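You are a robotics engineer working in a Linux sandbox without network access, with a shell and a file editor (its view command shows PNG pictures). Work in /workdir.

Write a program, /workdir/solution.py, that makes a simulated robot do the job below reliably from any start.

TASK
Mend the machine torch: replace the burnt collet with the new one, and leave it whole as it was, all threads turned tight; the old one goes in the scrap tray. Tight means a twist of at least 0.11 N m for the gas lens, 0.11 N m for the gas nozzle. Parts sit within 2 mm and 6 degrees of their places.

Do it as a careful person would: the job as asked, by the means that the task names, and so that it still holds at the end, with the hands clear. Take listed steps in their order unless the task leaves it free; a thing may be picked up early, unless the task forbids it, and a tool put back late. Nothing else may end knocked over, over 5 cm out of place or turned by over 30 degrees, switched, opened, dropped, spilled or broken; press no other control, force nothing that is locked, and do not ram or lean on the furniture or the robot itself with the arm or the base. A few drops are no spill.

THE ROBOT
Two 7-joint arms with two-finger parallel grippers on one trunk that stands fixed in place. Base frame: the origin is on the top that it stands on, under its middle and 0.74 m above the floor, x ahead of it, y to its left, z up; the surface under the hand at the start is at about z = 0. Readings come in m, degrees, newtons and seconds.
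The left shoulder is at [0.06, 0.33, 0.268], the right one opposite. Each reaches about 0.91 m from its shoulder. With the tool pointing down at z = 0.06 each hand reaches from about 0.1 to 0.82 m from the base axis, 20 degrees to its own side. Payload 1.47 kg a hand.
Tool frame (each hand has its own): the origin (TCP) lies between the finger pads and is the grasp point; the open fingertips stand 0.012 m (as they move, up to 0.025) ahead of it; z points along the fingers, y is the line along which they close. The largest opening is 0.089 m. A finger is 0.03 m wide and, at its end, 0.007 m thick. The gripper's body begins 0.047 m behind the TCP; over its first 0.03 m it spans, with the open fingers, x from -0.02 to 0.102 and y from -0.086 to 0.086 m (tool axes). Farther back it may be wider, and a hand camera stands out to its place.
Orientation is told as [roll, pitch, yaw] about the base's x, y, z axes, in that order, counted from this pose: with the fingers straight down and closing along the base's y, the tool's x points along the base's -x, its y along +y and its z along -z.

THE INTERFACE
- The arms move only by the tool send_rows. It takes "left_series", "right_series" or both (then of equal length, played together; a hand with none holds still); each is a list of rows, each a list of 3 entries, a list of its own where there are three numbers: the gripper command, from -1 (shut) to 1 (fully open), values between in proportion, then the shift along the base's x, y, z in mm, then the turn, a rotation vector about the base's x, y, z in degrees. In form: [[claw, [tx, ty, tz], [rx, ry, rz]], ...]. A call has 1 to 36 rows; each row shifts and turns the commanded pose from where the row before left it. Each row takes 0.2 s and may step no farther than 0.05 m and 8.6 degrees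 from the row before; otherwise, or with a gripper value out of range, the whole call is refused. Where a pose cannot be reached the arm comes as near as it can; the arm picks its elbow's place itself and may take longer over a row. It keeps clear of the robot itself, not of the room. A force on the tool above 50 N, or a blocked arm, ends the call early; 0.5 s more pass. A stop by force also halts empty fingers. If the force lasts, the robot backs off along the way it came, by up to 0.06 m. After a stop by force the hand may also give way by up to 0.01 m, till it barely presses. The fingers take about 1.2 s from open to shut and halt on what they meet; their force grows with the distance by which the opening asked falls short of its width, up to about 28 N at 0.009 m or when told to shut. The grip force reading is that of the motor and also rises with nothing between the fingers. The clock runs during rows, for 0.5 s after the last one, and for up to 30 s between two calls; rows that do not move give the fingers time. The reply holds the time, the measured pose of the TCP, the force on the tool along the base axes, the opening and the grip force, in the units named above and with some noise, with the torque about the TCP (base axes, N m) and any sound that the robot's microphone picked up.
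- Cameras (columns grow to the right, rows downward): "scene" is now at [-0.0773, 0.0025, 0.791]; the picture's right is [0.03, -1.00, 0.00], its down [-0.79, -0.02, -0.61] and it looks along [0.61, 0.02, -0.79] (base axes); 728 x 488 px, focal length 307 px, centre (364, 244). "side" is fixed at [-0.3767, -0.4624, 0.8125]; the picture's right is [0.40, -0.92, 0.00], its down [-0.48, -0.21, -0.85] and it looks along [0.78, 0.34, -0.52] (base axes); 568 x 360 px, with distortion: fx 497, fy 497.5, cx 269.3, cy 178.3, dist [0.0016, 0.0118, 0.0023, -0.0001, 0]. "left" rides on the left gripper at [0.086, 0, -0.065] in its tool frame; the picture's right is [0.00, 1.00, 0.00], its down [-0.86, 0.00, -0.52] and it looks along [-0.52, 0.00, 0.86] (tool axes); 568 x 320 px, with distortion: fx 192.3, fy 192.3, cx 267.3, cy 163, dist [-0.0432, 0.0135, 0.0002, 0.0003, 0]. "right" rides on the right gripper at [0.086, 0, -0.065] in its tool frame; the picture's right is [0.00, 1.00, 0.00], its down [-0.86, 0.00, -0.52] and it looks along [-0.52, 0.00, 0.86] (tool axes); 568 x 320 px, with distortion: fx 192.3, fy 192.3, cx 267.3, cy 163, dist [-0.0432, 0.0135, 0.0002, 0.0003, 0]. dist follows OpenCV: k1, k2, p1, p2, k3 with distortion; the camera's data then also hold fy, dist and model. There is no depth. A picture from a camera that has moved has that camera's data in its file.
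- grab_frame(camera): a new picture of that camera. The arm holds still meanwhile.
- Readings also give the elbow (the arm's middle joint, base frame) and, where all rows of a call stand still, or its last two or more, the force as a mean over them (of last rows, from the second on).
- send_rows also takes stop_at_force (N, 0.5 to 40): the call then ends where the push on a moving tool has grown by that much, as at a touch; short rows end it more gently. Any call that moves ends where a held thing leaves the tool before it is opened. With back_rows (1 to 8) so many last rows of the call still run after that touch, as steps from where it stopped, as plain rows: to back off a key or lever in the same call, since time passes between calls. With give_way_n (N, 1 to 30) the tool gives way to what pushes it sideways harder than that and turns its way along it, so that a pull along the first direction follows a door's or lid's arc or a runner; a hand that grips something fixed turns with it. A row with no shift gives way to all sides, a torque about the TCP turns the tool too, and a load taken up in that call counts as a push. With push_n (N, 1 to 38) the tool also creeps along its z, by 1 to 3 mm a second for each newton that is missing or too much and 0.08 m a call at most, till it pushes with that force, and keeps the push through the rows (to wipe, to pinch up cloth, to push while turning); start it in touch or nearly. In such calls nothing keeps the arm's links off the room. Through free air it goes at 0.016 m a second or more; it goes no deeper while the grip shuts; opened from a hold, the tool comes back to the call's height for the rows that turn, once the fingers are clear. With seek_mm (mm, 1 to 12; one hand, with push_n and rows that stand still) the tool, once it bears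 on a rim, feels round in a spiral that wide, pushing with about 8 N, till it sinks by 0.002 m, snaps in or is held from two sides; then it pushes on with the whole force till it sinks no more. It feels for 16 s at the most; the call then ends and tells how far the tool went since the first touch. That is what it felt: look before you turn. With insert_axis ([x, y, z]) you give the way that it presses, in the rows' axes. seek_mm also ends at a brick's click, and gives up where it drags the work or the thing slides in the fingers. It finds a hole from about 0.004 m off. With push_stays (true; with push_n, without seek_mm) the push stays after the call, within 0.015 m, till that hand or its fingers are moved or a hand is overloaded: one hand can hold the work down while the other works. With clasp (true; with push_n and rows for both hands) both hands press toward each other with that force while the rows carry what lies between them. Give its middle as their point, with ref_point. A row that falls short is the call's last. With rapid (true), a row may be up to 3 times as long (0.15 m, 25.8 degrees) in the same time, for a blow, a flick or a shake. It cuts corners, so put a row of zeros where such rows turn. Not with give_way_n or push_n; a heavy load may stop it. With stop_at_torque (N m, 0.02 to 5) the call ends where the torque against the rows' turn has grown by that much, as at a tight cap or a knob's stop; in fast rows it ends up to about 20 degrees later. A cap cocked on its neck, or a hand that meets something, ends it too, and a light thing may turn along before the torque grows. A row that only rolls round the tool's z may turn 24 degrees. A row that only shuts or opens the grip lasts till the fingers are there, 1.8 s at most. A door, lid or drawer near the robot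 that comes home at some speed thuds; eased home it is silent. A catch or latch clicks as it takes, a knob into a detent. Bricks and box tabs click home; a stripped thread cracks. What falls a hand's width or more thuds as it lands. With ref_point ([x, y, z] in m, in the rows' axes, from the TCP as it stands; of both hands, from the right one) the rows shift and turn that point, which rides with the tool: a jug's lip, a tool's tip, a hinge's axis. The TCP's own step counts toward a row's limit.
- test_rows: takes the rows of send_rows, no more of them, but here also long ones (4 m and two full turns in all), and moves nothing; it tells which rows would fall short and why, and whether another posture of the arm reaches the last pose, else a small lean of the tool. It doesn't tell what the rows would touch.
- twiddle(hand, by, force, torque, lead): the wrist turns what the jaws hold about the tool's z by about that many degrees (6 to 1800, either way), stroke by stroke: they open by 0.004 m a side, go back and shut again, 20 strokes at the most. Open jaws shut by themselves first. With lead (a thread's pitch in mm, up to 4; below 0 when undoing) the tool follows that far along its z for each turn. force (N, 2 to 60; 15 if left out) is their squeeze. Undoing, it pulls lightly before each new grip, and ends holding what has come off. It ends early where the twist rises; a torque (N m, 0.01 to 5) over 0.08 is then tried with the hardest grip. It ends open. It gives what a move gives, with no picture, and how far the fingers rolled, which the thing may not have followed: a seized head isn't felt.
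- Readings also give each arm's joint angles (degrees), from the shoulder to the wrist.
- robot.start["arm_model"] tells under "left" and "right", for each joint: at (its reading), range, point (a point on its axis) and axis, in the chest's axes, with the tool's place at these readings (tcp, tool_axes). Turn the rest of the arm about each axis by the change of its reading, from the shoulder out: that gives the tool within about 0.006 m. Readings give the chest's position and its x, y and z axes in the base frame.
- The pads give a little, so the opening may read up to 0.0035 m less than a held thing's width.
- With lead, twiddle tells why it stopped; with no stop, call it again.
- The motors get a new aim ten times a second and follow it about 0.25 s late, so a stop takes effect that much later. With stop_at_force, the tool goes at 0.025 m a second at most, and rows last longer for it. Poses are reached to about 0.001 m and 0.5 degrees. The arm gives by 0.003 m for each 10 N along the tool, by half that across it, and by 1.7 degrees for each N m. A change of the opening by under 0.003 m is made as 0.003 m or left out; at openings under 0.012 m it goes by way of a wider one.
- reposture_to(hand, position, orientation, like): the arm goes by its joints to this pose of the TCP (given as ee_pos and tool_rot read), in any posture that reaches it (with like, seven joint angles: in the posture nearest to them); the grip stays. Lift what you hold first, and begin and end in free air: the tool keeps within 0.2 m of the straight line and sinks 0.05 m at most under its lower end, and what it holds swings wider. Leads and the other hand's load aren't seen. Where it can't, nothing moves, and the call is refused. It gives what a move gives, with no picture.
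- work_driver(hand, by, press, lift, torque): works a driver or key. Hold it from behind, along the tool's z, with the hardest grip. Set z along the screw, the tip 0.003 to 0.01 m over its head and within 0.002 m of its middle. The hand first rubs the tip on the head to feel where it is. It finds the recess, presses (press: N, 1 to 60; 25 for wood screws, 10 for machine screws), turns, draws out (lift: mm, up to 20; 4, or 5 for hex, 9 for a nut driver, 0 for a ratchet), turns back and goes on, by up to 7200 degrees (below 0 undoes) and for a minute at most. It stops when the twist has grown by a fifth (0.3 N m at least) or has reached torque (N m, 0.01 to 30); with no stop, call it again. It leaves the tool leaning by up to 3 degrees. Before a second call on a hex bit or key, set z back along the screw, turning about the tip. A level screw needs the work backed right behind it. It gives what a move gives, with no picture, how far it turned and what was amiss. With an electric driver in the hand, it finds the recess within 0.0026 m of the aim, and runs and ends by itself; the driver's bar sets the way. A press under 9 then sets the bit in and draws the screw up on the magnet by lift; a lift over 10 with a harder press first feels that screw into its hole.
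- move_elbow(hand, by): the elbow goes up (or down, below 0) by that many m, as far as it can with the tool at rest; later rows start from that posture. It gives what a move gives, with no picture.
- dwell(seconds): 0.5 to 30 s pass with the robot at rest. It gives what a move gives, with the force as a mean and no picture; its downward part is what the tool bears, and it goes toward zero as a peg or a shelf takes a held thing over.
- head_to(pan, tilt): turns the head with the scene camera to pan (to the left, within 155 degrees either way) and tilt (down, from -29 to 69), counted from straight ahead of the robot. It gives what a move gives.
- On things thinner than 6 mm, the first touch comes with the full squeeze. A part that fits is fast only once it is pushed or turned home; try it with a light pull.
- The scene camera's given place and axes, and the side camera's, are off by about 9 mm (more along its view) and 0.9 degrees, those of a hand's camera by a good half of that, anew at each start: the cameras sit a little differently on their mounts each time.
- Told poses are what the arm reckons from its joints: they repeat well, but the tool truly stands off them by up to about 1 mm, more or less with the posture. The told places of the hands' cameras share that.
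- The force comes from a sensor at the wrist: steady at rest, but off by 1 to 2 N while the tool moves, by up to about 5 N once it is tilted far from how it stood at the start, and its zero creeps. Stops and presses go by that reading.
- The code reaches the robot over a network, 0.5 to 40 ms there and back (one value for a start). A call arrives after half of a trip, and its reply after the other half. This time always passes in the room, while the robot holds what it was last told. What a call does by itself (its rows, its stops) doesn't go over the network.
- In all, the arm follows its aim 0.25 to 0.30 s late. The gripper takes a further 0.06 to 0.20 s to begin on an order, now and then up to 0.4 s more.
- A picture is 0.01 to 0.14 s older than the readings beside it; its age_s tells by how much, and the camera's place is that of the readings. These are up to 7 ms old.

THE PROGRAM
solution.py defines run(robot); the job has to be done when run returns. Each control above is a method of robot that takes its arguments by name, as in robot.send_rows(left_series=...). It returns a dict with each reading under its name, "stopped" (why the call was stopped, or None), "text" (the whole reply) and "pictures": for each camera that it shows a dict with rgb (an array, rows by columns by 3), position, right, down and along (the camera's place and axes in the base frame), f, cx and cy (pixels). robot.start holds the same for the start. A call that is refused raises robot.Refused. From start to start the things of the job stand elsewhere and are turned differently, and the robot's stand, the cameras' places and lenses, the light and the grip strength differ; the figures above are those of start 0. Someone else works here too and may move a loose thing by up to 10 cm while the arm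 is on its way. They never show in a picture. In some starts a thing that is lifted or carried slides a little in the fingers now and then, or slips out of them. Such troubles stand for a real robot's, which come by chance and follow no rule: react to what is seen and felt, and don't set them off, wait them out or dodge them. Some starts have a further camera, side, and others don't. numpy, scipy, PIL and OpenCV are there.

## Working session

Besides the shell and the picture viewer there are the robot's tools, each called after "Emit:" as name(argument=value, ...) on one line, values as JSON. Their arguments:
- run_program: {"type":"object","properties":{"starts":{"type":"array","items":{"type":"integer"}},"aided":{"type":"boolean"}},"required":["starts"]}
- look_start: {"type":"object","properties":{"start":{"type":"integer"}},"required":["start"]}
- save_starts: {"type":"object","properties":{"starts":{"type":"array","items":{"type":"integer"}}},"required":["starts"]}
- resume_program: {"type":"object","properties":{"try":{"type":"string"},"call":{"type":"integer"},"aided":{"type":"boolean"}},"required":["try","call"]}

Start 0 reads:
clock: 0.0
left_ee_pos: [0.3764, 0.1094, 0.425]
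left_tool_rot: [-0.1, 0.1, 0.2]
left_force: [0.0, 0.0, 0.0]
left_wrist_torque: [0.0, 0.0, 0.0]
left_width: 0.0887
left_gripper_force: 0.1
left_joint angles: [38.2, -14.9, -2.8, 99.9, -0.6, 95.0, -144.3]
left_elbow: [0.042, 0.3471, 0.5651]
right_ee_pos: [0.4337, -0.3297, 0.3567]
right_tool_rot: [0.0, 0.1, 0.0]
right_force: [0.0, 0.0, 0.0]
right_wrist_torque: [0.0, 0.0, 0.0]
right_width: 0.0887
right_gripper_force: 0.1
right_joint angles: [71.5, -38.0, -49.5, 114.0, -27.9, 92.7, -152.6]
right_elbow: [0.049, -0.488, 0.5198]
chest position: [0.0, -0.0, 0.268]
chest axes: [[1.0, 0.0, 0.0], [0.0, 1.0, 0.0], [0.0, 0.0, 1.0]]
head pan, tilt: [1.8, 52.3]
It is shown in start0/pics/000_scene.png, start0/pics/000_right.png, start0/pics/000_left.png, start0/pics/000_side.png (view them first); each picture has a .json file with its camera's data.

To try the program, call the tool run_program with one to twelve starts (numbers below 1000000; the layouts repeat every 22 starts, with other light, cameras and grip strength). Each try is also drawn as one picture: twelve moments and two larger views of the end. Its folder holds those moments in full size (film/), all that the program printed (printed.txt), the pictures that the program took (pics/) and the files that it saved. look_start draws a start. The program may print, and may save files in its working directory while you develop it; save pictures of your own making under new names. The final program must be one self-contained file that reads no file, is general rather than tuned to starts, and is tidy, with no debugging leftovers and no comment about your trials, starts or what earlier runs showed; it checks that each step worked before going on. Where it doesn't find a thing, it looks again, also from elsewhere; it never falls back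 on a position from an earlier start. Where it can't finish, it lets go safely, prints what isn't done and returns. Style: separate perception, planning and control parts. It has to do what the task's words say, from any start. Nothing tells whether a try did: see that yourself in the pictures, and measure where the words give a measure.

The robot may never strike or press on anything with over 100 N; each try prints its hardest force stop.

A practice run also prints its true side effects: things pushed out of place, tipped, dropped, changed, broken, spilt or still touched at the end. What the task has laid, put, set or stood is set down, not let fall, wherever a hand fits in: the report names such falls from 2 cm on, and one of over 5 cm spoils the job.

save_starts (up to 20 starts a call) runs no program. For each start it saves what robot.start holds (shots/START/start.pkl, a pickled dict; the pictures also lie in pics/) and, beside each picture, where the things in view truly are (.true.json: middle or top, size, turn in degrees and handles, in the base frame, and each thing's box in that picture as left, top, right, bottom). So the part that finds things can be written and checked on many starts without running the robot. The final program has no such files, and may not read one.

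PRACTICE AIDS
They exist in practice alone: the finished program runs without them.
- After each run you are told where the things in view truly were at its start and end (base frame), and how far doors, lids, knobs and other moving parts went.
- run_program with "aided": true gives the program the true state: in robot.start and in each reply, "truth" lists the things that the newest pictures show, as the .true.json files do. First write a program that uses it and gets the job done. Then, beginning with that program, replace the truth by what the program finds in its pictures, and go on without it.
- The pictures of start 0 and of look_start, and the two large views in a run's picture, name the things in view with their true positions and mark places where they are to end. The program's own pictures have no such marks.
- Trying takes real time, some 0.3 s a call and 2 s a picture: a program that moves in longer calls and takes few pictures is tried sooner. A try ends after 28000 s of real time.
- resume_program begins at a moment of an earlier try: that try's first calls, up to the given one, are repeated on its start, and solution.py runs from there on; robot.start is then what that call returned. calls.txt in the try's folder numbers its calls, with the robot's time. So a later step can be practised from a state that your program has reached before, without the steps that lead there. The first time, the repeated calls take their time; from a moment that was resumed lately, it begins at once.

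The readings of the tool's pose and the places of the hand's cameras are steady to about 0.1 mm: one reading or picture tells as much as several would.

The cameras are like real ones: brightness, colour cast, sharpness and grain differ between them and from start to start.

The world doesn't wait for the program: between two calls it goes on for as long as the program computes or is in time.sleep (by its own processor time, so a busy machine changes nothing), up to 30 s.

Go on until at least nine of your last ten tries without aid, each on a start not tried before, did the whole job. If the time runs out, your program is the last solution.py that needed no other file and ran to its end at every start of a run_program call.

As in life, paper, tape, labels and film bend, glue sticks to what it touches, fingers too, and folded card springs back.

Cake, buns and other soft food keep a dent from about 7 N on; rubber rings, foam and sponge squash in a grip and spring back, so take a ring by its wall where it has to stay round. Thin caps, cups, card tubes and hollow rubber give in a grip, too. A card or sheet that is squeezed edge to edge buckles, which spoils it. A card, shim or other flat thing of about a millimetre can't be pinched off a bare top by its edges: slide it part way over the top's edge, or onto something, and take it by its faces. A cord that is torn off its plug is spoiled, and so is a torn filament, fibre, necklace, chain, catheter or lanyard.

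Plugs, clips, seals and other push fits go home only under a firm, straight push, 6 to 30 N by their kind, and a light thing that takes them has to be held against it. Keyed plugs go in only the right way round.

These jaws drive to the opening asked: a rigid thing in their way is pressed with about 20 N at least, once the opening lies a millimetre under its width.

```bash
cd /workdir; ls -laR . | head -50; cat start0/pics/*.json | head -150; nproc; free -g; python3 -V
```

```text
.:
total 16
drwxr-xr-x  4 agent agent 4096 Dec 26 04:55 .
drwxr-xr-x 22 root  root  4096 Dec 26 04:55 ..
drwxr-xr-x  2 agent agent 4096 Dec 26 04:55 pics
drwxr-xr-x  3 agent agent 4096 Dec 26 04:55 start0

./pics:
total 8
drwxr-xr-x 2 agent agent 4096 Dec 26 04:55 .
drwxr-xr-x 4 agent agent 4096 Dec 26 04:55 ..

./start0:
total 12
drwxr-xr-x 3 agent agent 4096 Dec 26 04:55 .
drwxr-xr-x 4 agent agent 4096 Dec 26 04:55 ..
drwxr-xr-x 2 agent agent 4096 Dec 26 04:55 pics

./start0/pics:
total 1244
drwxr-xr-x 2 agent agent   4096 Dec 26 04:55 .
drwxr-xr-x 3 agent agent   4096 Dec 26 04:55 ..
-rw-r--r-- 1 agent agent    273 Jan  1  1970 000_left.json
-rw-r--r-- 1 agent agent 261732 Jan  1  1970 000_left.png
-rw-r--r-- 1 agent agent    275 Jan  1  1970 000_right.json
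-rw-r--r-- 1 agent agent 237574 Jan  1  1970 000_right.png
-rw-r--r-- 1 agent agent    197 Jan  1  1970 000_scene.json
-rw-r--r-- 1 agent agent 474740 Jan  1  1970 000_scene.png
-rw-r--r-- 1 agent agent    276 Jan  1  1970 000_side.json
-rw-r--r-- 1 agent agent 270170 Jan  1  1970 000_side.png
{"position": [0.2896, 0.1089, 0.4897], "right": [-0.0037, 1.0, -0.002], "down": [0.8567, 0.0042, 0.5158], "along": [0.5158, 0.0002, -0.8567], "f": 192.3, "cx": 267.3, "cy": 163.0, "fy": 192.3, "dist": [-0.0432, 0.0135, 0.0002, 0.0003, 0], "model": "radial", "age_s": 0.039}{"position": [0.3479, -0.3298, 0.4216], "right": [-0.0009, 1.0, -0.0002], "down": [0.8569, 0.0009, 0.5155], "along": [0.5155, 0.0003, -0.8569], "f": 192.3, "cx": 267.3, "cy": 163.0, "fy": 192.3, "dist": [-0.0432, 0.0135, 0.0002, 0.0003, 0], "model": "radial", "age_s": 0.048}{"position": [-0.0773, 0.0025, 0.791], "right": [0.0306, -0.9995, 0.0], "down": [-0.7905, -0.0242, -0.612], "along": [0.6118, 0.0187, -0.7908], "f": 306.7, "cx": 364.0, "cy": 244.0, "age_s": 0.051}{"position": [-0.3767, -0.4624, 0.8125], "right": [0.4022, -0.9156, 0.0], "down": [-0.4794, -0.2106, -0.8519], "along": [0.78, 0.3426, -0.5237], "f": 497.0, "cx": 269.3, "cy": 178.3, "fy": 497.5, "dist": [0.0016, 0.0118, 0.0023, -0.0001, 0], "model": "radial", "age_s": 0.041}2
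               total        used        free      shared  buff/cache   available
Mem:               3           0           3           0           0           3
Swap:              0           0           0
Python 3.13.15
```

View /workdir/start0/pics/000_scene.png

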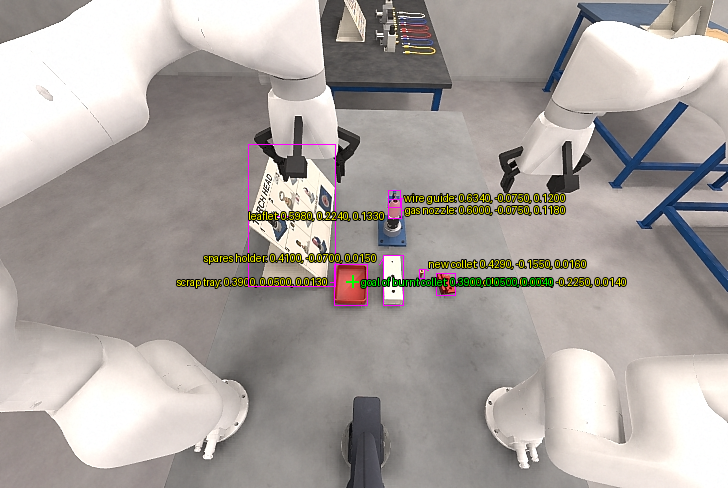

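View /workdir/start0/pics/000_right.png

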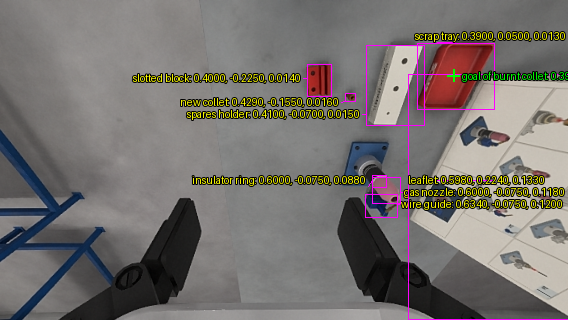

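View /workdir/start0/pics/000_left.png

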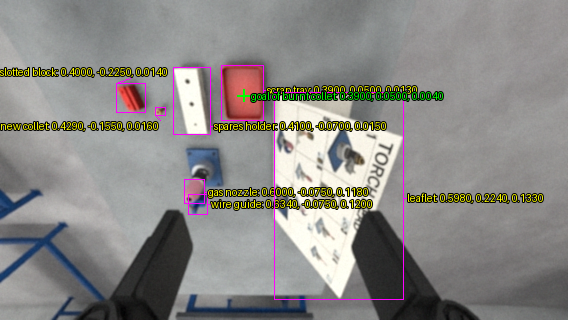

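View /workdir/start0/pics/000_side.png

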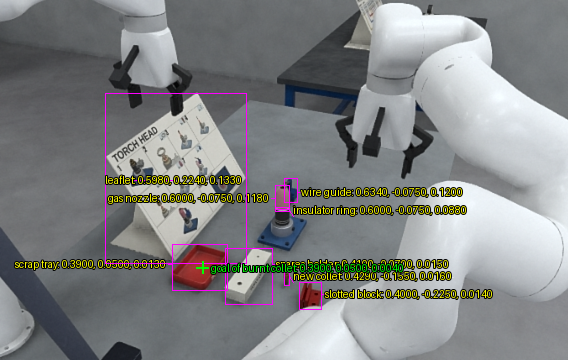

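Emit:
save_starts(starts=[0,1,2,3,4,5,6,7,8,9,10,11,12,13,14,15,16,17,18,19])

```text
shots/0: start.pkl, pics/000_scene.true.json, pics/000_right.true.json, pics/000_left.true.json, pics/000_side.true.json
shots/1: start.pkl, pics/000_scene.true.json, pics/000_right.true.json, pics/000_left.true.json, pics/000_side.true.json
shots/2: start.pkl, pics/000_scene.true.json, pics/000_right.true.json, pics/000_left.true.json, pics/000_side.true.json
shots/3: start.pkl, pics/000_scene.true.json, pics/000_right.true.json, pics/000_left.true.json, pics/000_side.true.json
shots/4: start.pkl, pics/000_scene.true.json, pics/000_right.true.json, pics/000_left.true.json, pics/000_side.true.json
shots/5: start.pkl, pics/000_scene.true.json, pics/000_right.true.json, pics/000_left.true.json, pics/000_side.true.json
shots/6: start.pkl, pics/000_scene.true.json, pics/000_right.true.json, pics/000_left.true.json, pics/000_side.true.json
shots/7: start.pkl, pics/000_scene.true.json, pics/000_right.true.json, pics/000_left.true.json, pics/000_side.true.json
shots/8: start.pkl, pics/000_scene.true.json, pics/000_right.true.json, pics/000_left.true.json, pics/000_side.true.json
shots/9: start.pkl, pics/000_scene.true.json, pics/000_right.true.json, pics/000_left.true.json, pics/000_side.true.json
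shots/10: start.pkl, pics/000_scene.true.json, pics/000_right.true.json, pics/000_left.true.json, pics/000_side.true.json
shots/11: start.pkl, pics/000_scene.true.json, pics/000_right.true.json, pics/000_left.true.json, pics/000_side.true.json
shots/12: start.pkl, pics/000_scene.true.json, pics/000_right.true.json, pics/000_left.true.json, pics/000_side.true.json
shots/13: start.pkl, pics/000_scene.true.json, pics/000_right.true.json, pics/000_left.true.json, pics/000_side.true.json
shots/14: start.pkl, pics/000_scene.true.json, pics/000_right.true.json, pics/000_left.true.json, pics/000_side.true.json
shots/15: start.pkl, pics/000_scene.true.json, pics/000_right.true.json, pics/000_left.true.json, pics/000_side.true.json
shots/16: start.pkl, pics/000_scene.true.json, pics/000_right.true.json, pics/000_left.true.json, pics/000_side.true.json
shots/17: start.pkl, pics/000_scene.true.json, pics/000_right.true.json, pics/000_left.true.json, pics/000_side.true.json
shots/18: start.pkl, pics/000_scene.true.json, pics/000_right.true.json, pics/000_left.true.json, pics/000_side.true.json
shots/19: start.pkl, pics/000_scene.true.json, pics/000_right.true.json, pics/000_left.true.json, pics/000_side.true.json
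```

```bash
cd /workdir; ls shots/0 shots/0/pics; cat shots/0/pics/000_right.true.json; echo; cat shots/0/pics/000_scene.true.json; python3 -c "
import pickle
s=pickle.load(open('shots/0/start.pkl','rb'))
for k,v in s.items():
    if k=='pictures':
        for c,p in v.items(): print(c,{a:(b.shape if hasattr(b,'shape') else b) for a,b in p.items()})
    else: print(k,':',v)
"
```

```text
shots/0:
pics
start.pkl

shots/0/pics:
000_left.json
000_left.png
000_left.true.json
000_right.json
000_right.png
000_right.true.json
000_scene.json
000_scene.png
000_scene.true.json
000_side.json
000_side.png
000_side.true.json
{"time_s": 0.0, "things": [{"name": "insulator ring", "centre": [0.6, -0.075, 0.088], "size": [0.036, 0.036, 0.006], "yaw": 0.0, "tilt": 0, "foot_top_z": [0.085, 0.091], "box": [372, 175, 386, 187]}, {"name": "new collet", "centre": [0.429, -0.155, 0.016], "size": [0.013, 0.013, 0.031], "yaw": -41.0, "tilt": 0, "foot_top_z": [0.0, 0.031], "box": [345, 93, 355, 101]}, {"name": "wire guide", "centre": [0.634, -0.075, 0.12], "size": [0.053, 0.036, 0.07], "yaw": 0.0, "tilt": 0, "foot_top_z": [0.085, 0.155], "box": [365, 194, 397, 217]}, {"name": "gas nozzle", "centre": [0.6, -0.075, 0.118], "size": [0.036, 0.036, 0.054], "yaw": 0.0, "tilt": 0, "foot_top_z": [0.091, 0.145], "box": [372, 177, 400, 203]}, {"name": "scrap", "top": [0.39, 0.05, 0.004], "size": [0.114, 0.084], "yaw": 0.0}, {"name": "slotted block", "centre": [0.4, -0.225, 0.014], "size": [0.056, 0.041, 0.028], "yaw": 9.0, "tilt": 0, "foot_top_z": [0.0, 0.028], "box": [307, 64, 331, 96]}, {"name": "scrap tray", "centre": [0.39, 0.05, 0.013], "size": [0.12, 0.09, 0.025], "yaw": 0.0, "tilt": 0, "foot_top_z": [0.0, 0.025], "box": [417, 43, 494, 109]}, {"name": "leaflet", "centre": [0.598, 0.224, 0.133], "size":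 [0.42, 0.193, 0.265], "yaw": 1.0, "tilt": 0, "foot_top_z": [0.0, 0.265], "box": [408, 74, 576, 319]}, {"name": "spares holder", "centre": [0.41, -0.07, 0.015], "size": [0.15, 0.05, 0.03], "yaw": 0.0, "tilt": 0, "foot_top_z": [0.0, 0.03], "box": [366, 45, 424, 125]}]}
{"time_s": 0.0, "things": [{"name": "insulator ring", "centre": [0.6, -0.075, 0.088], "size": [0.036, 0.036, 0.006], "yaw": 0.0, "tilt": 0, "foot_top_z": [0.085, 0.091]}, {"name": "new collet", "centre": [0.429, -0.155, 0.016], "size": [0.013, 0.013, 0.031], "yaw": -41.0, "tilt": 0, "foot_top_z": [0.0, 0.031], "box": [419, 269, 424, 278]}, {"name": "wire guide", "centre": [0.634, -0.075, 0.12], "size": [0.053, 0.036, 0.07], "yaw": 0.0, "tilt": 0, "foot_top_z": [0.085, 0.155], "box": [388, 190, 400, 207]}, {"name": "gas nozzle", "centre": [0.6, -0.075, 0.118], "size": [0.036, 0.036, 0.054], "yaw": 0.0, "tilt": 0, "foot_top_z": [0.091, 0.145], "box": [388, 199, 401, 218]}, {"name": "scrap", "top": [0.39, 0.05, 0.004], "size": [0.114, 0.084], "yaw": 0.0}, {"name": "slotted block", "centre": [0.4, -0.225, 0.014], "size": [0.056, 0.041, 0.028], "yaw": 9.0, "tilt": 0, "foot_top_z": [0.0, 0.028], "box": [436, 273, 455, 295]}, {"name": "scrap tray", "centre": [0.39, 0.05, 0.013], "size": [0.12, 0.09, 0.025], "yaw": 0.0, "tilt": 0, "foot_top_z": [0.0, 0.025], "box": [334, 264, 367, 305]}, {"name": "leaflet", "centre": [0.598, 0.224, 0.133], "size": [0.42, 0.193, 0.265], "yaw": 1.0, "tilt": 0, "foot_top_z": [0.0, 0.265], "box": [248, 144, 335, 286]}, {"name": "spares holder", "centre": [0.41, -0.07, 0.015], "size": [0.15, 0.05, 0.03], "yaw": 0.0, "tilt": 0, "foot_top_z": [0.0, 0.03], "box": [383, 255, 403, 305]}]}stopped : None
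text : clock: 0.0
left_ee_pos: [0.3764, 0.1094, 0.425]
left_tool_rot: [-0.1, 0.1, 0.2]
left_force: [0.0, 0.0, 0.0]
left_wrist_torque: [0.0, 0.0, 0.0]
left_width: 0.0887
left_gripper_force: 0.1
left_joint angles: [38.2, -14.9, -2.8, 99.9, -0.6, 95.0, -144.3]
left_elbow: [0.042, 0.3471, 0.5651]
right_ee_pos: [0.4337, -0.3297, 0.3567]
right_tool_rot: [0.0, 0.1, 0.0]
right_force: [0.0, 0.0, 0.0]
right_wrist_torque: [0.0, 0.0, 0.0]
right_width: 0.0887
right_gripper_force: 0.1
right_joint angles: [71.5, -38.0, -49.5, 114.0, -27.9, 92.7, -152.6]
right_elbow: [0.049, -0.488, 0.5198]
chest position: [0.0, -0.0, 0.268]
chest axes: [[1.0, 0.0, 0.0], [0.0, 1.0, 0.0], [0.0, 0.0, 1.0]]
head pan, tilt: [1.8, 52.3]
clock : 0.0
left_ee_pos : [0.3764, 0.1094, 0.425]
left_tool_rot : [-0.1, 0.1, 0.2]
left_force : [0.0, 0.0, 0.0]
left_wrist_torque : [0.0, 0.0, 0.0]
left_width : 0.0887
left_gripper_force : 0.1
left_joint angles : [38.2, -14.9, -2.8, 99.9, -0.6, 95.0, -144.3]
left_elbow : [0.042, 0.3471, 0.5651]
right_ee_pos : [0.4337, -0.3297, 0.3567]
right_tool_rot : [0.0, 0.1, 0.0]
right_force : [0.0, 0.0, 0.0]
right_wrist_torque : [0.0, 0.0, 0.0]
right_width : 0.0887
right_gripper_force : 0.1
right_joint angles : [71.5, -38.0, -49.5, 114.0, -27.9, 92.7, -152.6]
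right_elbow : [0.049, -0.488, 0.5198]
chest position : [0.0, -0.0, 0.268]
chest axes : [[1.0, 0.0, 0.0], [0.0, 1.0, 0.0], [0.0, 0.0, 1.0]]
head pan, tilt : [1.8, 52.3]
scene {'position': (3,), 'right': (3,), 'down': (3,), 'along': (3,), 'f': 306.7, 'cx': 364.0, 'cy': 244.0, 'age_s': 0.051, 'rgb': (488, 728, 3)}
right {'position': (3,), 'right': (3,), 'down': (3,), 'along': (3,), 'f': 192.3, 'cx': 267.3, 'cy': 163.0, 'fy': 192.3, 'dist': (5,), 'model': 'radial', 'age_s': 0.048, 'rgb': (320, 568, 3)}
left {'position': (3,), 'right': (3,), 'down': (3,), 'along': (3,), 'f': 192.3, 'cx': 267.3, 'cy': 163.0, 'fy': 192.3, 'dist': (5,), 'model': 'radial', 'age_s': 0.039, 'rgb': (320, 568, 3)}
side {'position': (3,), 'right': (3,), 'down': (3,), 'along': (3,), 'f': 497.0, 'cx': 269.3, 'cy': 178.3, 'fy': 497.5, 'dist': (5,), 'model': 'radial', 'age_s': 0.041, 'rgb': (360, 568, 3)}
arm_model : {'left': {'at': [38.21, -14.95, -2.76, 99.92, -0.58, 95.0, -144.3], 'range': [[-175.0, 175.0], [-116.0, 118.0], [-175.0, 175.0], [-3.0, 181.0], [-175.0, 175.0], [-95.0, 178.0], [-175.0, 175.0]], 'point': [[0.06, 0.33, 0.0], [0.06, 0.33, 0.0], [0.0006, 0.3767, 0.2831], [0.042, 0.3474, 0.2966], [0.3149, 0.1541, 0.4038], [0.3149, 0.1541, 0.4038], [0.3766, 0.1097, 0.3068]], 'axis': [[0.0, 0.0, -1.0], [0.6185, 0.7858, 0.0], [0.2027, -0.1595, -0.9662], [0.5813, 0.8136, -0.0124], [-0.8112, 0.5782, -0.0873], [0.5806, 0.8142, -0.0023], [0.0011, 0.002, 1.0]], 'slides': [False, False, False, False, False, False, False], 'tcp': [0.3765, 0.1094, 0.157], 'tool_axes': [[-1.0, -0.0037, 0.0011], [-0.0037, 1.0, -0.002], [-0.0011, -0.002, -1.0]]}, 'right': {'at': [71.45, -38.03, -49.49, 114.0, -27.95, 92.69, -152.64], 'range': [[-175.0, 175.0], [-116.0, 118.0], [-175.0, 175.0], [-3.0, 181.0], [-175.0, 175.0], [-95.0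, 178.0], [-175.0, 175.0]], 'point': [[0.06, -0.33, 0.0], [0.06, -0.33, 0.0], [0.0026, -0.5011, 0.2308], [0.049, -0.4884, 0.2518], [0.3667, -0.3646, 0.3357], [0.3667, -0.3646, 0.3357], [0.434, -0.3297, 0.2386]], 'axis': [[0.0, 0.0, 1.0], [-0.9481, 0.3181, 0.0], [-0.1959, -0.5841, 0.7877], [-0.4253, 0.7744, 0.4684], [0.8869, 0.4598, 0.0452], [-0.4602, 0.8878, 0.0002], [-0.0016, -0.0006, -1.0]], 'slides': [False, False, False, False, False, False, False], 'tcp': [0.4338, -0.3297, 0.0888], 'tool_axes': [[-1.0, -0.0008, 0.0016], [-0.0008, 1.0, -0.0006], [-0.0016, -0.0006, -1.0]]}}
```

```bash
cd /workdir; python3 -c "
import json,glob,pickle
import numpy as np
for s in range(20):
    th={}
    for f in glob.glob(f'shots/{s}/pics/*.true.json'):
        for t in json.load(open(f))['things']:
            th[t['name']]=t
    st=pickle.load(open(f'shots/{s}/start.pkl','rb'))
    print('--',s,list(st['pictures']),st['left_ee_pos'],st['right_ee_pos'],st['head pan, tilt'], st['chest position'])
    for n,t in sorted(th.items()):
        print('   ',n,t.get('centre',t.get('top')),t['size'],t['yaw'],t.get('foot_top_z'))
" | head -120
python3 -c "
from PIL import Image
ims=[Image.open(f'/workdir/shots/{s}/pics/000_scene.png') for s in range(20)]
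print([i.size for i in ims])
W=Image.new('RGB',(5*400,4*300))
for k,i in enumerate(ims):
    W.paste(i.crop((164,100,564,400)),((k%5)*400,(k//5)*300))
W.save('/tmp/sheet.png')
"
```

```text
-- 0 ['scene', 'right', 'left', 'side'] [0.3764, 0.1094, 0.425] [0.4337, -0.3297, 0.3567] [1.8, 52.3] [0.0, -0.0, 0.268]
    gas nozzle [0.6, -0.075, 0.118] [0.036, 0.036, 0.054] 0.0 [0.091, 0.145]
    insulator ring [0.6, -0.075, 0.088] [0.036, 0.036, 0.006] 0.0 [0.085, 0.091]
    leaflet [0.598, 0.224, 0.133] [0.42, 0.193, 0.265] 1.0 [0.0, 0.265]
    new collet [0.429, -0.155, 0.016] [0.013, 0.013, 0.031] -41.0 [0.0, 0.031]
    scrap [0.39, 0.05, 0.004] [0.114, 0.084] 0.0 None
    scrap tray [0.39, 0.05, 0.013] [0.12, 0.09, 0.025] 0.0 [0.0, 0.025]
    slotted block [0.4, -0.225, 0.014] [0.056, 0.041, 0.028] 9.0 [0.0, 0.028]
    spares holder [0.41, -0.07, 0.015] [0.15, 0.05, 0.03] 0.0 [0.0, 0.03]
    wire guide [0.634, -0.075, 0.12] [0.053, 0.036, 0.07] 0.0 [0.085, 0.155]
-- 1 ['scene', 'right', 'left', 'side'] [0.3731, 0.1193, 0.3293] [0.3572, -0.1598, 0.4103] [-3.8, 50.0] [-0.0, 0.0002, 0.2679]
    gas nozzle [0.65, -0.075, 0.118] [0.036, 0.036, 0.054] 0.0 [0.091, 0.145]
    insulator ring [0.65, -0.075, 0.088] [0.036, 0.036, 0.006] 0.0 [0.085, 0.091]
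    leaflet [0.737, 0.205, 0.133] [0.42, 0.193, 0.265] 6.0 [0.0, 0.265]
    new collet [0.554, 0.008, 0.016] [0.013, 0.013, 0.031] -46.0 [0.0, 0.031]
    scrap [0.44, 0.05, 0.004] [0.114, 0.084] 0.0 None
    scrap tray [0.44, 0.05, 0.013] [0.12, 0.09, 0.025] 0.0 [0.0, 0.025]
    slotted block [0.45, -0.225, 0.014] [0.056, 0.041, 0.028] 9.0 [0.0, 0.028]
    spares holder [0.46, -0.07, 0.015] [0.15, 0.05, 0.03] 0.0 [0.0, 0.03]
    wire guide [0.684, -0.075, 0.12] [0.053, 0.036, 0.07] 0.0 [0.085, 0.155]
-- 2 ['scene', 'right', 'left', 'side'] [0.39, 0.0369, 0.3072] [0.413, -0.2848, 0.3397] [7.4, 64.3] [0.0001, 0.0002, 0.268]
    gas nozzle [0.225, -0.1, 0.118] [0.036, 0.036, 0.054] -90.0 [0.091, 0.145]
    insulator ring [0.225, -0.1, 0.088] [0.036, 0.036, 0.006] -90.0 [0.085, 0.091]
    leaflet [0.542, -0.099, 0.133] [0.42, 0.193, 0.265] -84.0 [0.0, 0.265]
    new collet [0.165, 0.004, 0.016] [0.013, 0.013, 0.031] -131.0 [0.0, 0.031]
    scrap [0.35, 0.11, 0.004] [0.114, 0.084] -90.0 None
    scrap tray [0.35, 0.11, 0.013] [0.12, 0.09, 0.025] -90.0 [0.0, 0.025]
    slotted block [0.075, 0.1, 0.014] [0.056, 0.041, 0.028] -81.0 [0.0, 0.028]
    spares holder [0.23, 0.09, 0.015] [0.15, 0.05, 0.03] -90.0 [0.0, 0.03]
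    wire guide [0.225, -0.134, 0.12] [0.053, 0.036, 0.07] -90.0 [0.085, 0.155]
-- 3 ['scene', 'right', 'left', 'side'] [0.3448, 0.1861, 0.423] [0.3719, -0.1234, 0.3647] [-3.6, 50.7] [0.0002, 0.0001, 0.2679]
    gas nozzle [0.65, -0.025, 0.118] [0.036, 0.036, 0.054] 0.0 [0.091, 0.145]
    insulator ring [0.65, -0.025, 0.088] [0.036, 0.036, 0.006] 0.0 [0.085, 0.091]
    new collet [0.608, 0.09, 0.016] [0.013, 0.013, 0.031] -17.0 [0.0, 0.031]
    scrap [0.44, 0.1, 0.004] [0.114, 0.084] 0.0 None
    scrap tray [0.44, 0.1, 0.013] [0.12, 0.09, 0.025] 0.0 [0.0, 0.025]
    slotted block [0.45, -0.175, 0.014] [0.056, 0.041, 0.028] 9.0 [0.0, 0.028]
    spares holder [0.46, -0.02, 0.015] [0.15, 0.05, 0.03] 0.0 [0.0, 0.03]
    wire guide [0.684, -0.025, 0.12] [0.053, 0.036, 0.07] 0.0 [0.085, 0.155]
-- 4 ['scene', 'right', 'left', 'side'] [0.363, 0.1469, 0.3272] [0.3574, -0.16, 0.338] [-5.0, 50.6] [-0.0001, 0.0002, 0.268]
    gas nozzle [0.65, -0.075, 0.118] [0.036, 0.036, 0.054] 0.0 [0.091, 0.145]
    insulator ring [0.65, -0.075, 0.088] [0.036, 0.036, 0.006] 0.0 [0.085, 0.091]
    new collet [0.614, 0.036, 0.016] [0.013, 0.013, 0.031] -58.0 [0.0, 0.031]
    scrap [0.44, 0.05, 0.004] [0.114, 0.084] 0.0 None
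    scrap tray [0.44, 0.05, 0.013] [0.12, 0.09, 0.025] 0.0 [0.0, 0.025]
    slotted block [0.45, -0.225, 0.014] [0.056, 0.041, 0.028] 9.0 [0.0, 0.028]
    spares holder [0.46, -0.07, 0.015] [0.15, 0.05, 0.03] 0.0 [0.0, 0.03]
    wire guide [0.684, -0.075, 0.12] [0.053, 0.036, 0.07] 0.0 [0.085, 0.155]
-- 5 ['scene', 'right', 'left', 'side'] [0.3786, 0.0993, 0.3402] [0.307, -0.2431, 0.4315] [1.7, 61.2] [0.0001, -0.0001, 0.268]
    gas lens [0.225, -0.1, 0.112] [0.022, 0.022, 0.026] -90.0 [0.099, 0.125]
    gas nozzle [0.225, -0.1, 0.118] [0.036, 0.036, 0.054] -90.0 [0.091, 0.145]
    insulator ring [0.225, -0.1, 0.088] [0.036, 0.036, 0.006] -90.0 [0.085, 0.091]
    leaflet [0.538, -0.236, 0.133] [0.42, 0.193, 0.265] -93.0 [0.0, 0.265]
    new collet [0.104, -0.02, 0.016] [0.013, 0.013, 0.031] -130.0 [0.0, 0.031]
    scrap [0.35, 0.11, 0.004] [0.114, 0.084] -90.0 None
    scrap tray [0.35, 0.11, 0.013] [0.12, 0.09, 0.025] -90.0 [0.0, 0.025]
    slotted block [0.075, 0.1, 0.014] [0.056, 0.041, 0.028] -81.0 [0.0, 0.028]
    spares holder [0.23, 0.09, 0.015] [0.15, 0.05, 0.03] -90.0 [0.0, 0.03]
    wire guide [0.225, -0.134, 0.12] [0.053, 0.036, 0.07] -90.0 [0.085, 0.155]
-- 6 ['scene', 'right', 'left', 'side'] [0.3568, 0.1623, 0.3654] [0.3432, -0.1877, 0.423] [3.5, 49.2] [0.0001, -0.0, 0.268]
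    gas lens [0.65, -0.025, 0.112] [0.022, 0.022, 0.026] 0.0 [0.099, 0.125]
    gas nozzle [0.65, -0.025, 0.118] [0.036, 0.036, 0.054] 0.0 [0.091, 0.145]
    insulator ring [0.65, -0.025, 0.088] [0.036, 0.036, 0.006] 0.0 [0.085, 0.091]
    new collet [0.603, 0.129, 0.016] [0.013, 0.013, 0.031] 155.0 [0.0, 0.031]
    scrap [0.477, 0.068, 0.004] [0.114, 0.084] -178.0 None
    scrap tray [0.477, 0.068, 0.013] [0.12, 0.09, 0.025] -178.0 [0.0, 0.025]
    slotted block [0.45, -0.175, 0.014] [0.056, 0.041, 0.028] 9.0 [0.0, 0.028]
    spares holder [0.46, -0.02, 0.015] [0.15, 0.05, 0.03] 0.0 [0.0, 0.03]
    wire guide [0.684, -0.025, 0.12] [0.053, 0.036, 0.07] 0.0 [0.085, 0.155]
-- 7 ['scene', 'right', 'left', 'side'] [0.3671, 0.1376, 0.4209] [0.3472, -0.1804, 0.4064] [-0.4, 52.0] [0.0, -0.0001, 0.2682]
    gas nozzle [0.6, -0.075, 0.118] [0.036, 0.036, 0.054] 0.0 [0.091, 0.145]
    insulator ring [0.6, -0.075, 0.088] [0.036, 0.036, 0.006] 0.0 [0.085, 0.091]
    new collet [0.324, -0.145, 0.016] [0.013, 0.013, 0.031] -155.0 [0.0, 0.031]
    scrap [0.39, 0.05, 0.004] [0.114, 0.084] 0.0 None
    scrap tray [0.39, 0.05, 0.013] [0.12, 0.09, 0.025] 0.0 [0.0, 0.025]
    slotted block [0.4, -0.225, 0.014] [0.056, 0.041, 0.028] 9.0 [0.0, 0.028]
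    spares holder [0.41, -0.07, 0.015] [0.15, 0.05, 0.03] 0.0 [0.0, 0.03]
    wire guide [0.634, -0.075, 0.12] [0.053, 0.036, 0.07] 0.0 [0.085, 0.155]
-- 8 ['scene', 'right', 'left', 'side'] [0.3686, 0.1329, 0.339] [0.3562, -0.162, 0.3917] [9.3, 50.7] [-0.0, 0.0, 0.268]
    gas lens [0.65, -0.025, 0.112] [0.022, 0.022, 0.026] 0.0 [0.099, 0.125]
    gas nozzle [0.65, -0.025, 0.118] [0.036, 0.036, 0.054] 0.0 [0.091, 0.145]
    insulator ring [0.65, -0.025, 0.088] [0.036, 0.036, 0.006] 0.0 [0.085, 0.091]
    new collet [0.53, -0.085, 0.016] [0.013, 0.013, 0.031] -106.0 [0.0, 0.031]
    scrap [0.44, 0.1, 0.004] [0.114, 0.084] 0.0 None
    scrap tray [0.44, 0.1, 0.013] [0.12, 0.09, 0.025] 0.0 [0.0, 0.025]
    slotted block [0.45, -0.175, 0.014] [0.056, 0.041, 0.028] 9.0 [0.0, 0.028]
    spares holder [0.46, -0.02, 0.015] [0.15, 0.05, 0.03] 0.0 [0.0, 0.03]
    wire guide [0.684, -0.025, 0.12] [0.053, 0.036, 0.07] 0.0 [0.085, 0.155]
-- 9 ['scene', 'right', 'left', 'side'] [0.3173, -0.0471, 0.3763] [0.4334, -0.3299, 0.3568] [-20.2, 55.5] [-0.0001, -0.0001, 0.268]
    gas lens [0.407, -0.371, 0.112] [0.022, 0.022, 0.026] -45.0 [0.099, 0.125]
    gas nozzle [0.407, -0.371, 0.118] [0.036, 0.036, 0.054] -45.0 [0.091, 0.145]
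    insulator ring [0.407, -0.371, 0.088] [0.036, 0.036, 0.006] -45.0 [0.085, 0.091]
    leaflet [0.684, -0.272, 0.133] [0.42, 0.193, 0.265] -53.0 [0.0, 0.265]
    new collet [0.396, -0.262, 0.016] [0.013, 0.013, 0.031] 32.0 [0.0, 0.031]
    scrap [0.346, -0.134, 0.004] [0.114, 0.084] -45.0 None
    scrap tray [0.346, -0.134, 0.013] [0.12, 0.09, 0.025] -45.0 [0.0, 0.025]
    slotted block [0.159, -0.336, 0.014] [0.056, 0.041, 0.028] -36.0 [0.0, 0.028]
    spares holder [0.276, -0.233, 0.015] [0.15, 0.05, 0.03] -45.0 [0.0, 0.03]
    wire guide [0.43, -0.395, 0.12] [0.053, 0.036, 0.07] -45.0 [0.085, 0.155]
-- 10 ['scene', 'right', 'left', 'side'] [0.3608, 0.1518, 0.3623] [0.4328, -0.2349, 0.4116] [0.8, 49.3] [-0.0001, 0.0, 0.2679]
    gas nozzle [0.65, -0.075, 0.118] [0.036, 0.036, 0.054] 0.0 [0.091, 0.145]
    insulator ring [0.65, -0.075, 0.088] [0.036, 0.036, 0.006] 0.0 [0.085, 0.091]
    new collet [0.604, -0.148, 0.016] [0.013, 0.013, 0.031] 6.0 [0.0, 0.031]
    scrap [0.44, 0.05, 0.004] [0.114, 0.084] 0.0 None
    scrap tray [0.44, 0.05, 0.013] [0.12, 0.09, 0.025] 0.0 [0.0, 0.025]
    slotted block [0.45, -0.225, 0.014] [0.056, 0.041, 0.028] 9.0 [0.0, 0.028]
    spares holder [0.46, -0.07, 0.015] [0.15, 0.05, 0.03] 0.0 [0.0, 0.03]
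    wire guide [0.684, -0.075, 0.12] [0.053, 0.036, 0.07] 0.0 [0.085, 0.155]
-- 11 ['scene', 'right', 'left', 'side'] [0.374, 0.1164, 0.3938] [0.3667, -0.1391, 0.3901] [11.0, 53.0] [-0.0002, -0.0001, 0.2679]
    gas nozzle [0.6, -0.025, 0.118] [0.036, 0.036, 0.054] 0.0 [0.091, 0.145]
    insulator ring [0.6, -0.025, 0.088] [0.036, 0.036, 0.006] 0.0 [0.085, 0.091]
    leaflet [0.625, 0.31, 0.133] [0.42, 0.193, 0.265] 7.0 [0.0, 0.265]
    new collet [0.668, 0.058, 0.016] [0.013, 0.013, 0.031] -57.0 [0.0, 0.031]
    scrap [0.39, 0.1, 0.004] [0.114, 0.084] 0.0 None
    scrap tray [0.39, 0.1, 0.013] [0.12, 0.09, 0.025] 0.0 [0.0, 0.025]
    slotted block [0.4, -0.175, 0.014] [0.056, 0.041, 0.028] 9.0 [0.0, 0.028]
    spares holder [0.41, -0.02, 0.015] [0.15, 0.05, 0.03] 0.0 [0.0, 0.03]
    wire guide [0.634, -0.025, 0.12] [0.053, 0.036, 0.07] 0.0 [0.085, 0.155]
-- 12 ['scene', 'right', 'left', 'side'] [0.3739, 0.1143, 0.4053] [0.3317, -0.2089, 0.3528] [4.7, 51.9] [-0.0, -0.0, 0.268]
    gas nozzle [0.6, -0.075, 0.118] [0.036, 0.036, 0.054] 0.0 [0.091, 0.145]
[(728, 488), (728, 488), (728, 488), (728, 488), (728, 488), (728, 488), (728, 488), (728, 488), (728, 488), (728, 488), (728, 488), (728, 488), (728, 488), (728, 488), (728, 488), (728, 488), (728, 488), (728, 488), (728, 488), (728, 488)]
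```

View /tmp/sheet.png

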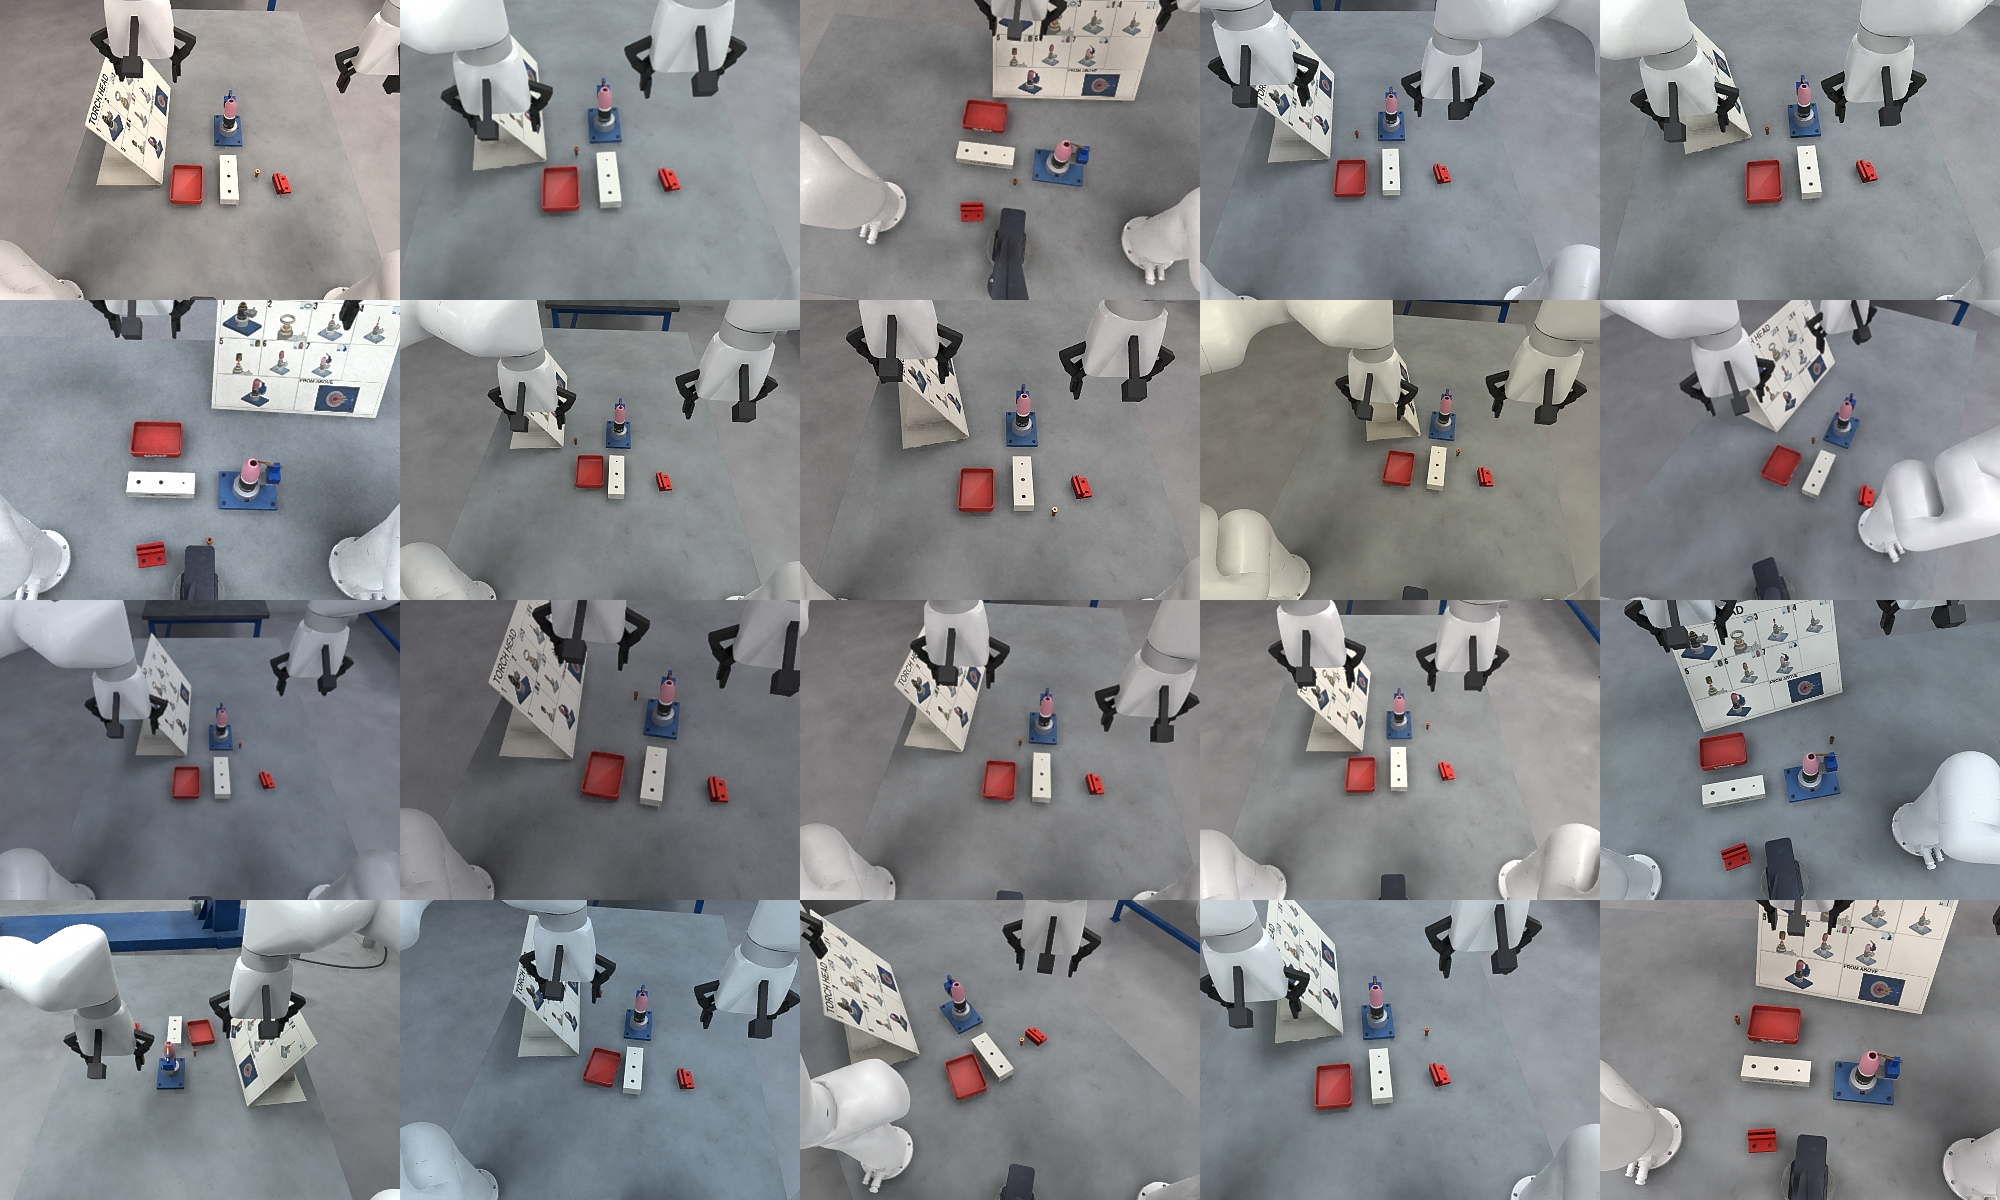

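Emit:
save_starts(starts=[20,21,22,23,24,25,26,27,28,29,30,31,32,33,34,35,36,37,38,39])

```text
shots/20: start.pkl, pics/000_scene.true.json, pics/000_right.true.json, pics/000_left.true.json, pics/000_side.true.json
shots/21: start.pkl, pics/000_scene.true.json, pics/000_right.true.json, pics/000_left.true.json, pics/000_side.true.json
shots/22: start.pkl, pics/000_scene.true.json, pics/000_right.true.json, pics/000_left.true.json, pics/000_side.true.json
shots/23: start.pkl, pics/000_scene.true.json, pics/000_right.true.json, pics/000_left.true.json, pics/000_side.true.json
shots/24: start.pkl, pics/000_scene.true.json, pics/000_right.true.json, pics/000_left.true.json, pics/000_side.true.json
shots/25: start.pkl, pics/000_scene.true.json, pics/000_right.true.json, pics/000_left.true.json, pics/000_side.true.json
shots/26: start.pkl, pics/000_scene.true.json, pics/000_right.true.json, pics/000_left.true.json, pics/000_side.true.json
shots/27: start.pkl, pics/000_scene.true.json, pics/000_right.true.json, pics/000_left.true.json, pics/000_side.true.json
shots/28: start.pkl, pics/000_scene.true.json, pics/000_right.true.json, pics/000_left.true.json, pics/000_side.true.json
shots/29: start.pkl, pics/000_scene.true.json, pics/000_right.true.json, pics/000_left.true.json, pics/000_side.true.json
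shots/30: start.pkl, pics/000_scene.true.json, pics/000_right.true.json, pics/000_left.true.json, pics/000_side.true.json
shots/31: start.pkl, pics/000_scene.true.json, pics/000_right.true.json, pics/000_left.true.json, pics/000_side.true.json
shots/32: start.pkl, pics/000_scene.true.json, pics/000_right.true.json, pics/000_left.true.json, pics/000_side.true.json
shots/33: start.pkl, pics/000_scene.true.json, pics/000_right.true.json, pics/000_left.true.json, pics/000_side.true.json
shots/34: start.pkl, pics/000_scene.true.json, pics/000_right.true.json, pics/000_left.true.json, pics/000_side.true.json
shots/35: start.pkl, pics/000_scene.true.json, pics/000_right.true.json, pics/000_left.true.json, pics/000_side.true.json
shots/36: start.pkl, pics/000_scene.true.json, pics/000_right.true.json, pics/000_left.true.json, pics/000_side.true.json
shots/37: start.pkl, pics/000_scene.true.json, pics/000_right.true.json, pics/000_left.true.json, pics/000_side.true.json
shots/38: start.pkl, pics/000_scene.true.json, pics/000_right.true.json, pics/000_left.true.json, pics/000_side.true.json
shots/39: start.pkl, pics/000_scene.true.json, pics/000_right.true.json, pics/000_left.true.json, pics/000_side.true.json
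```

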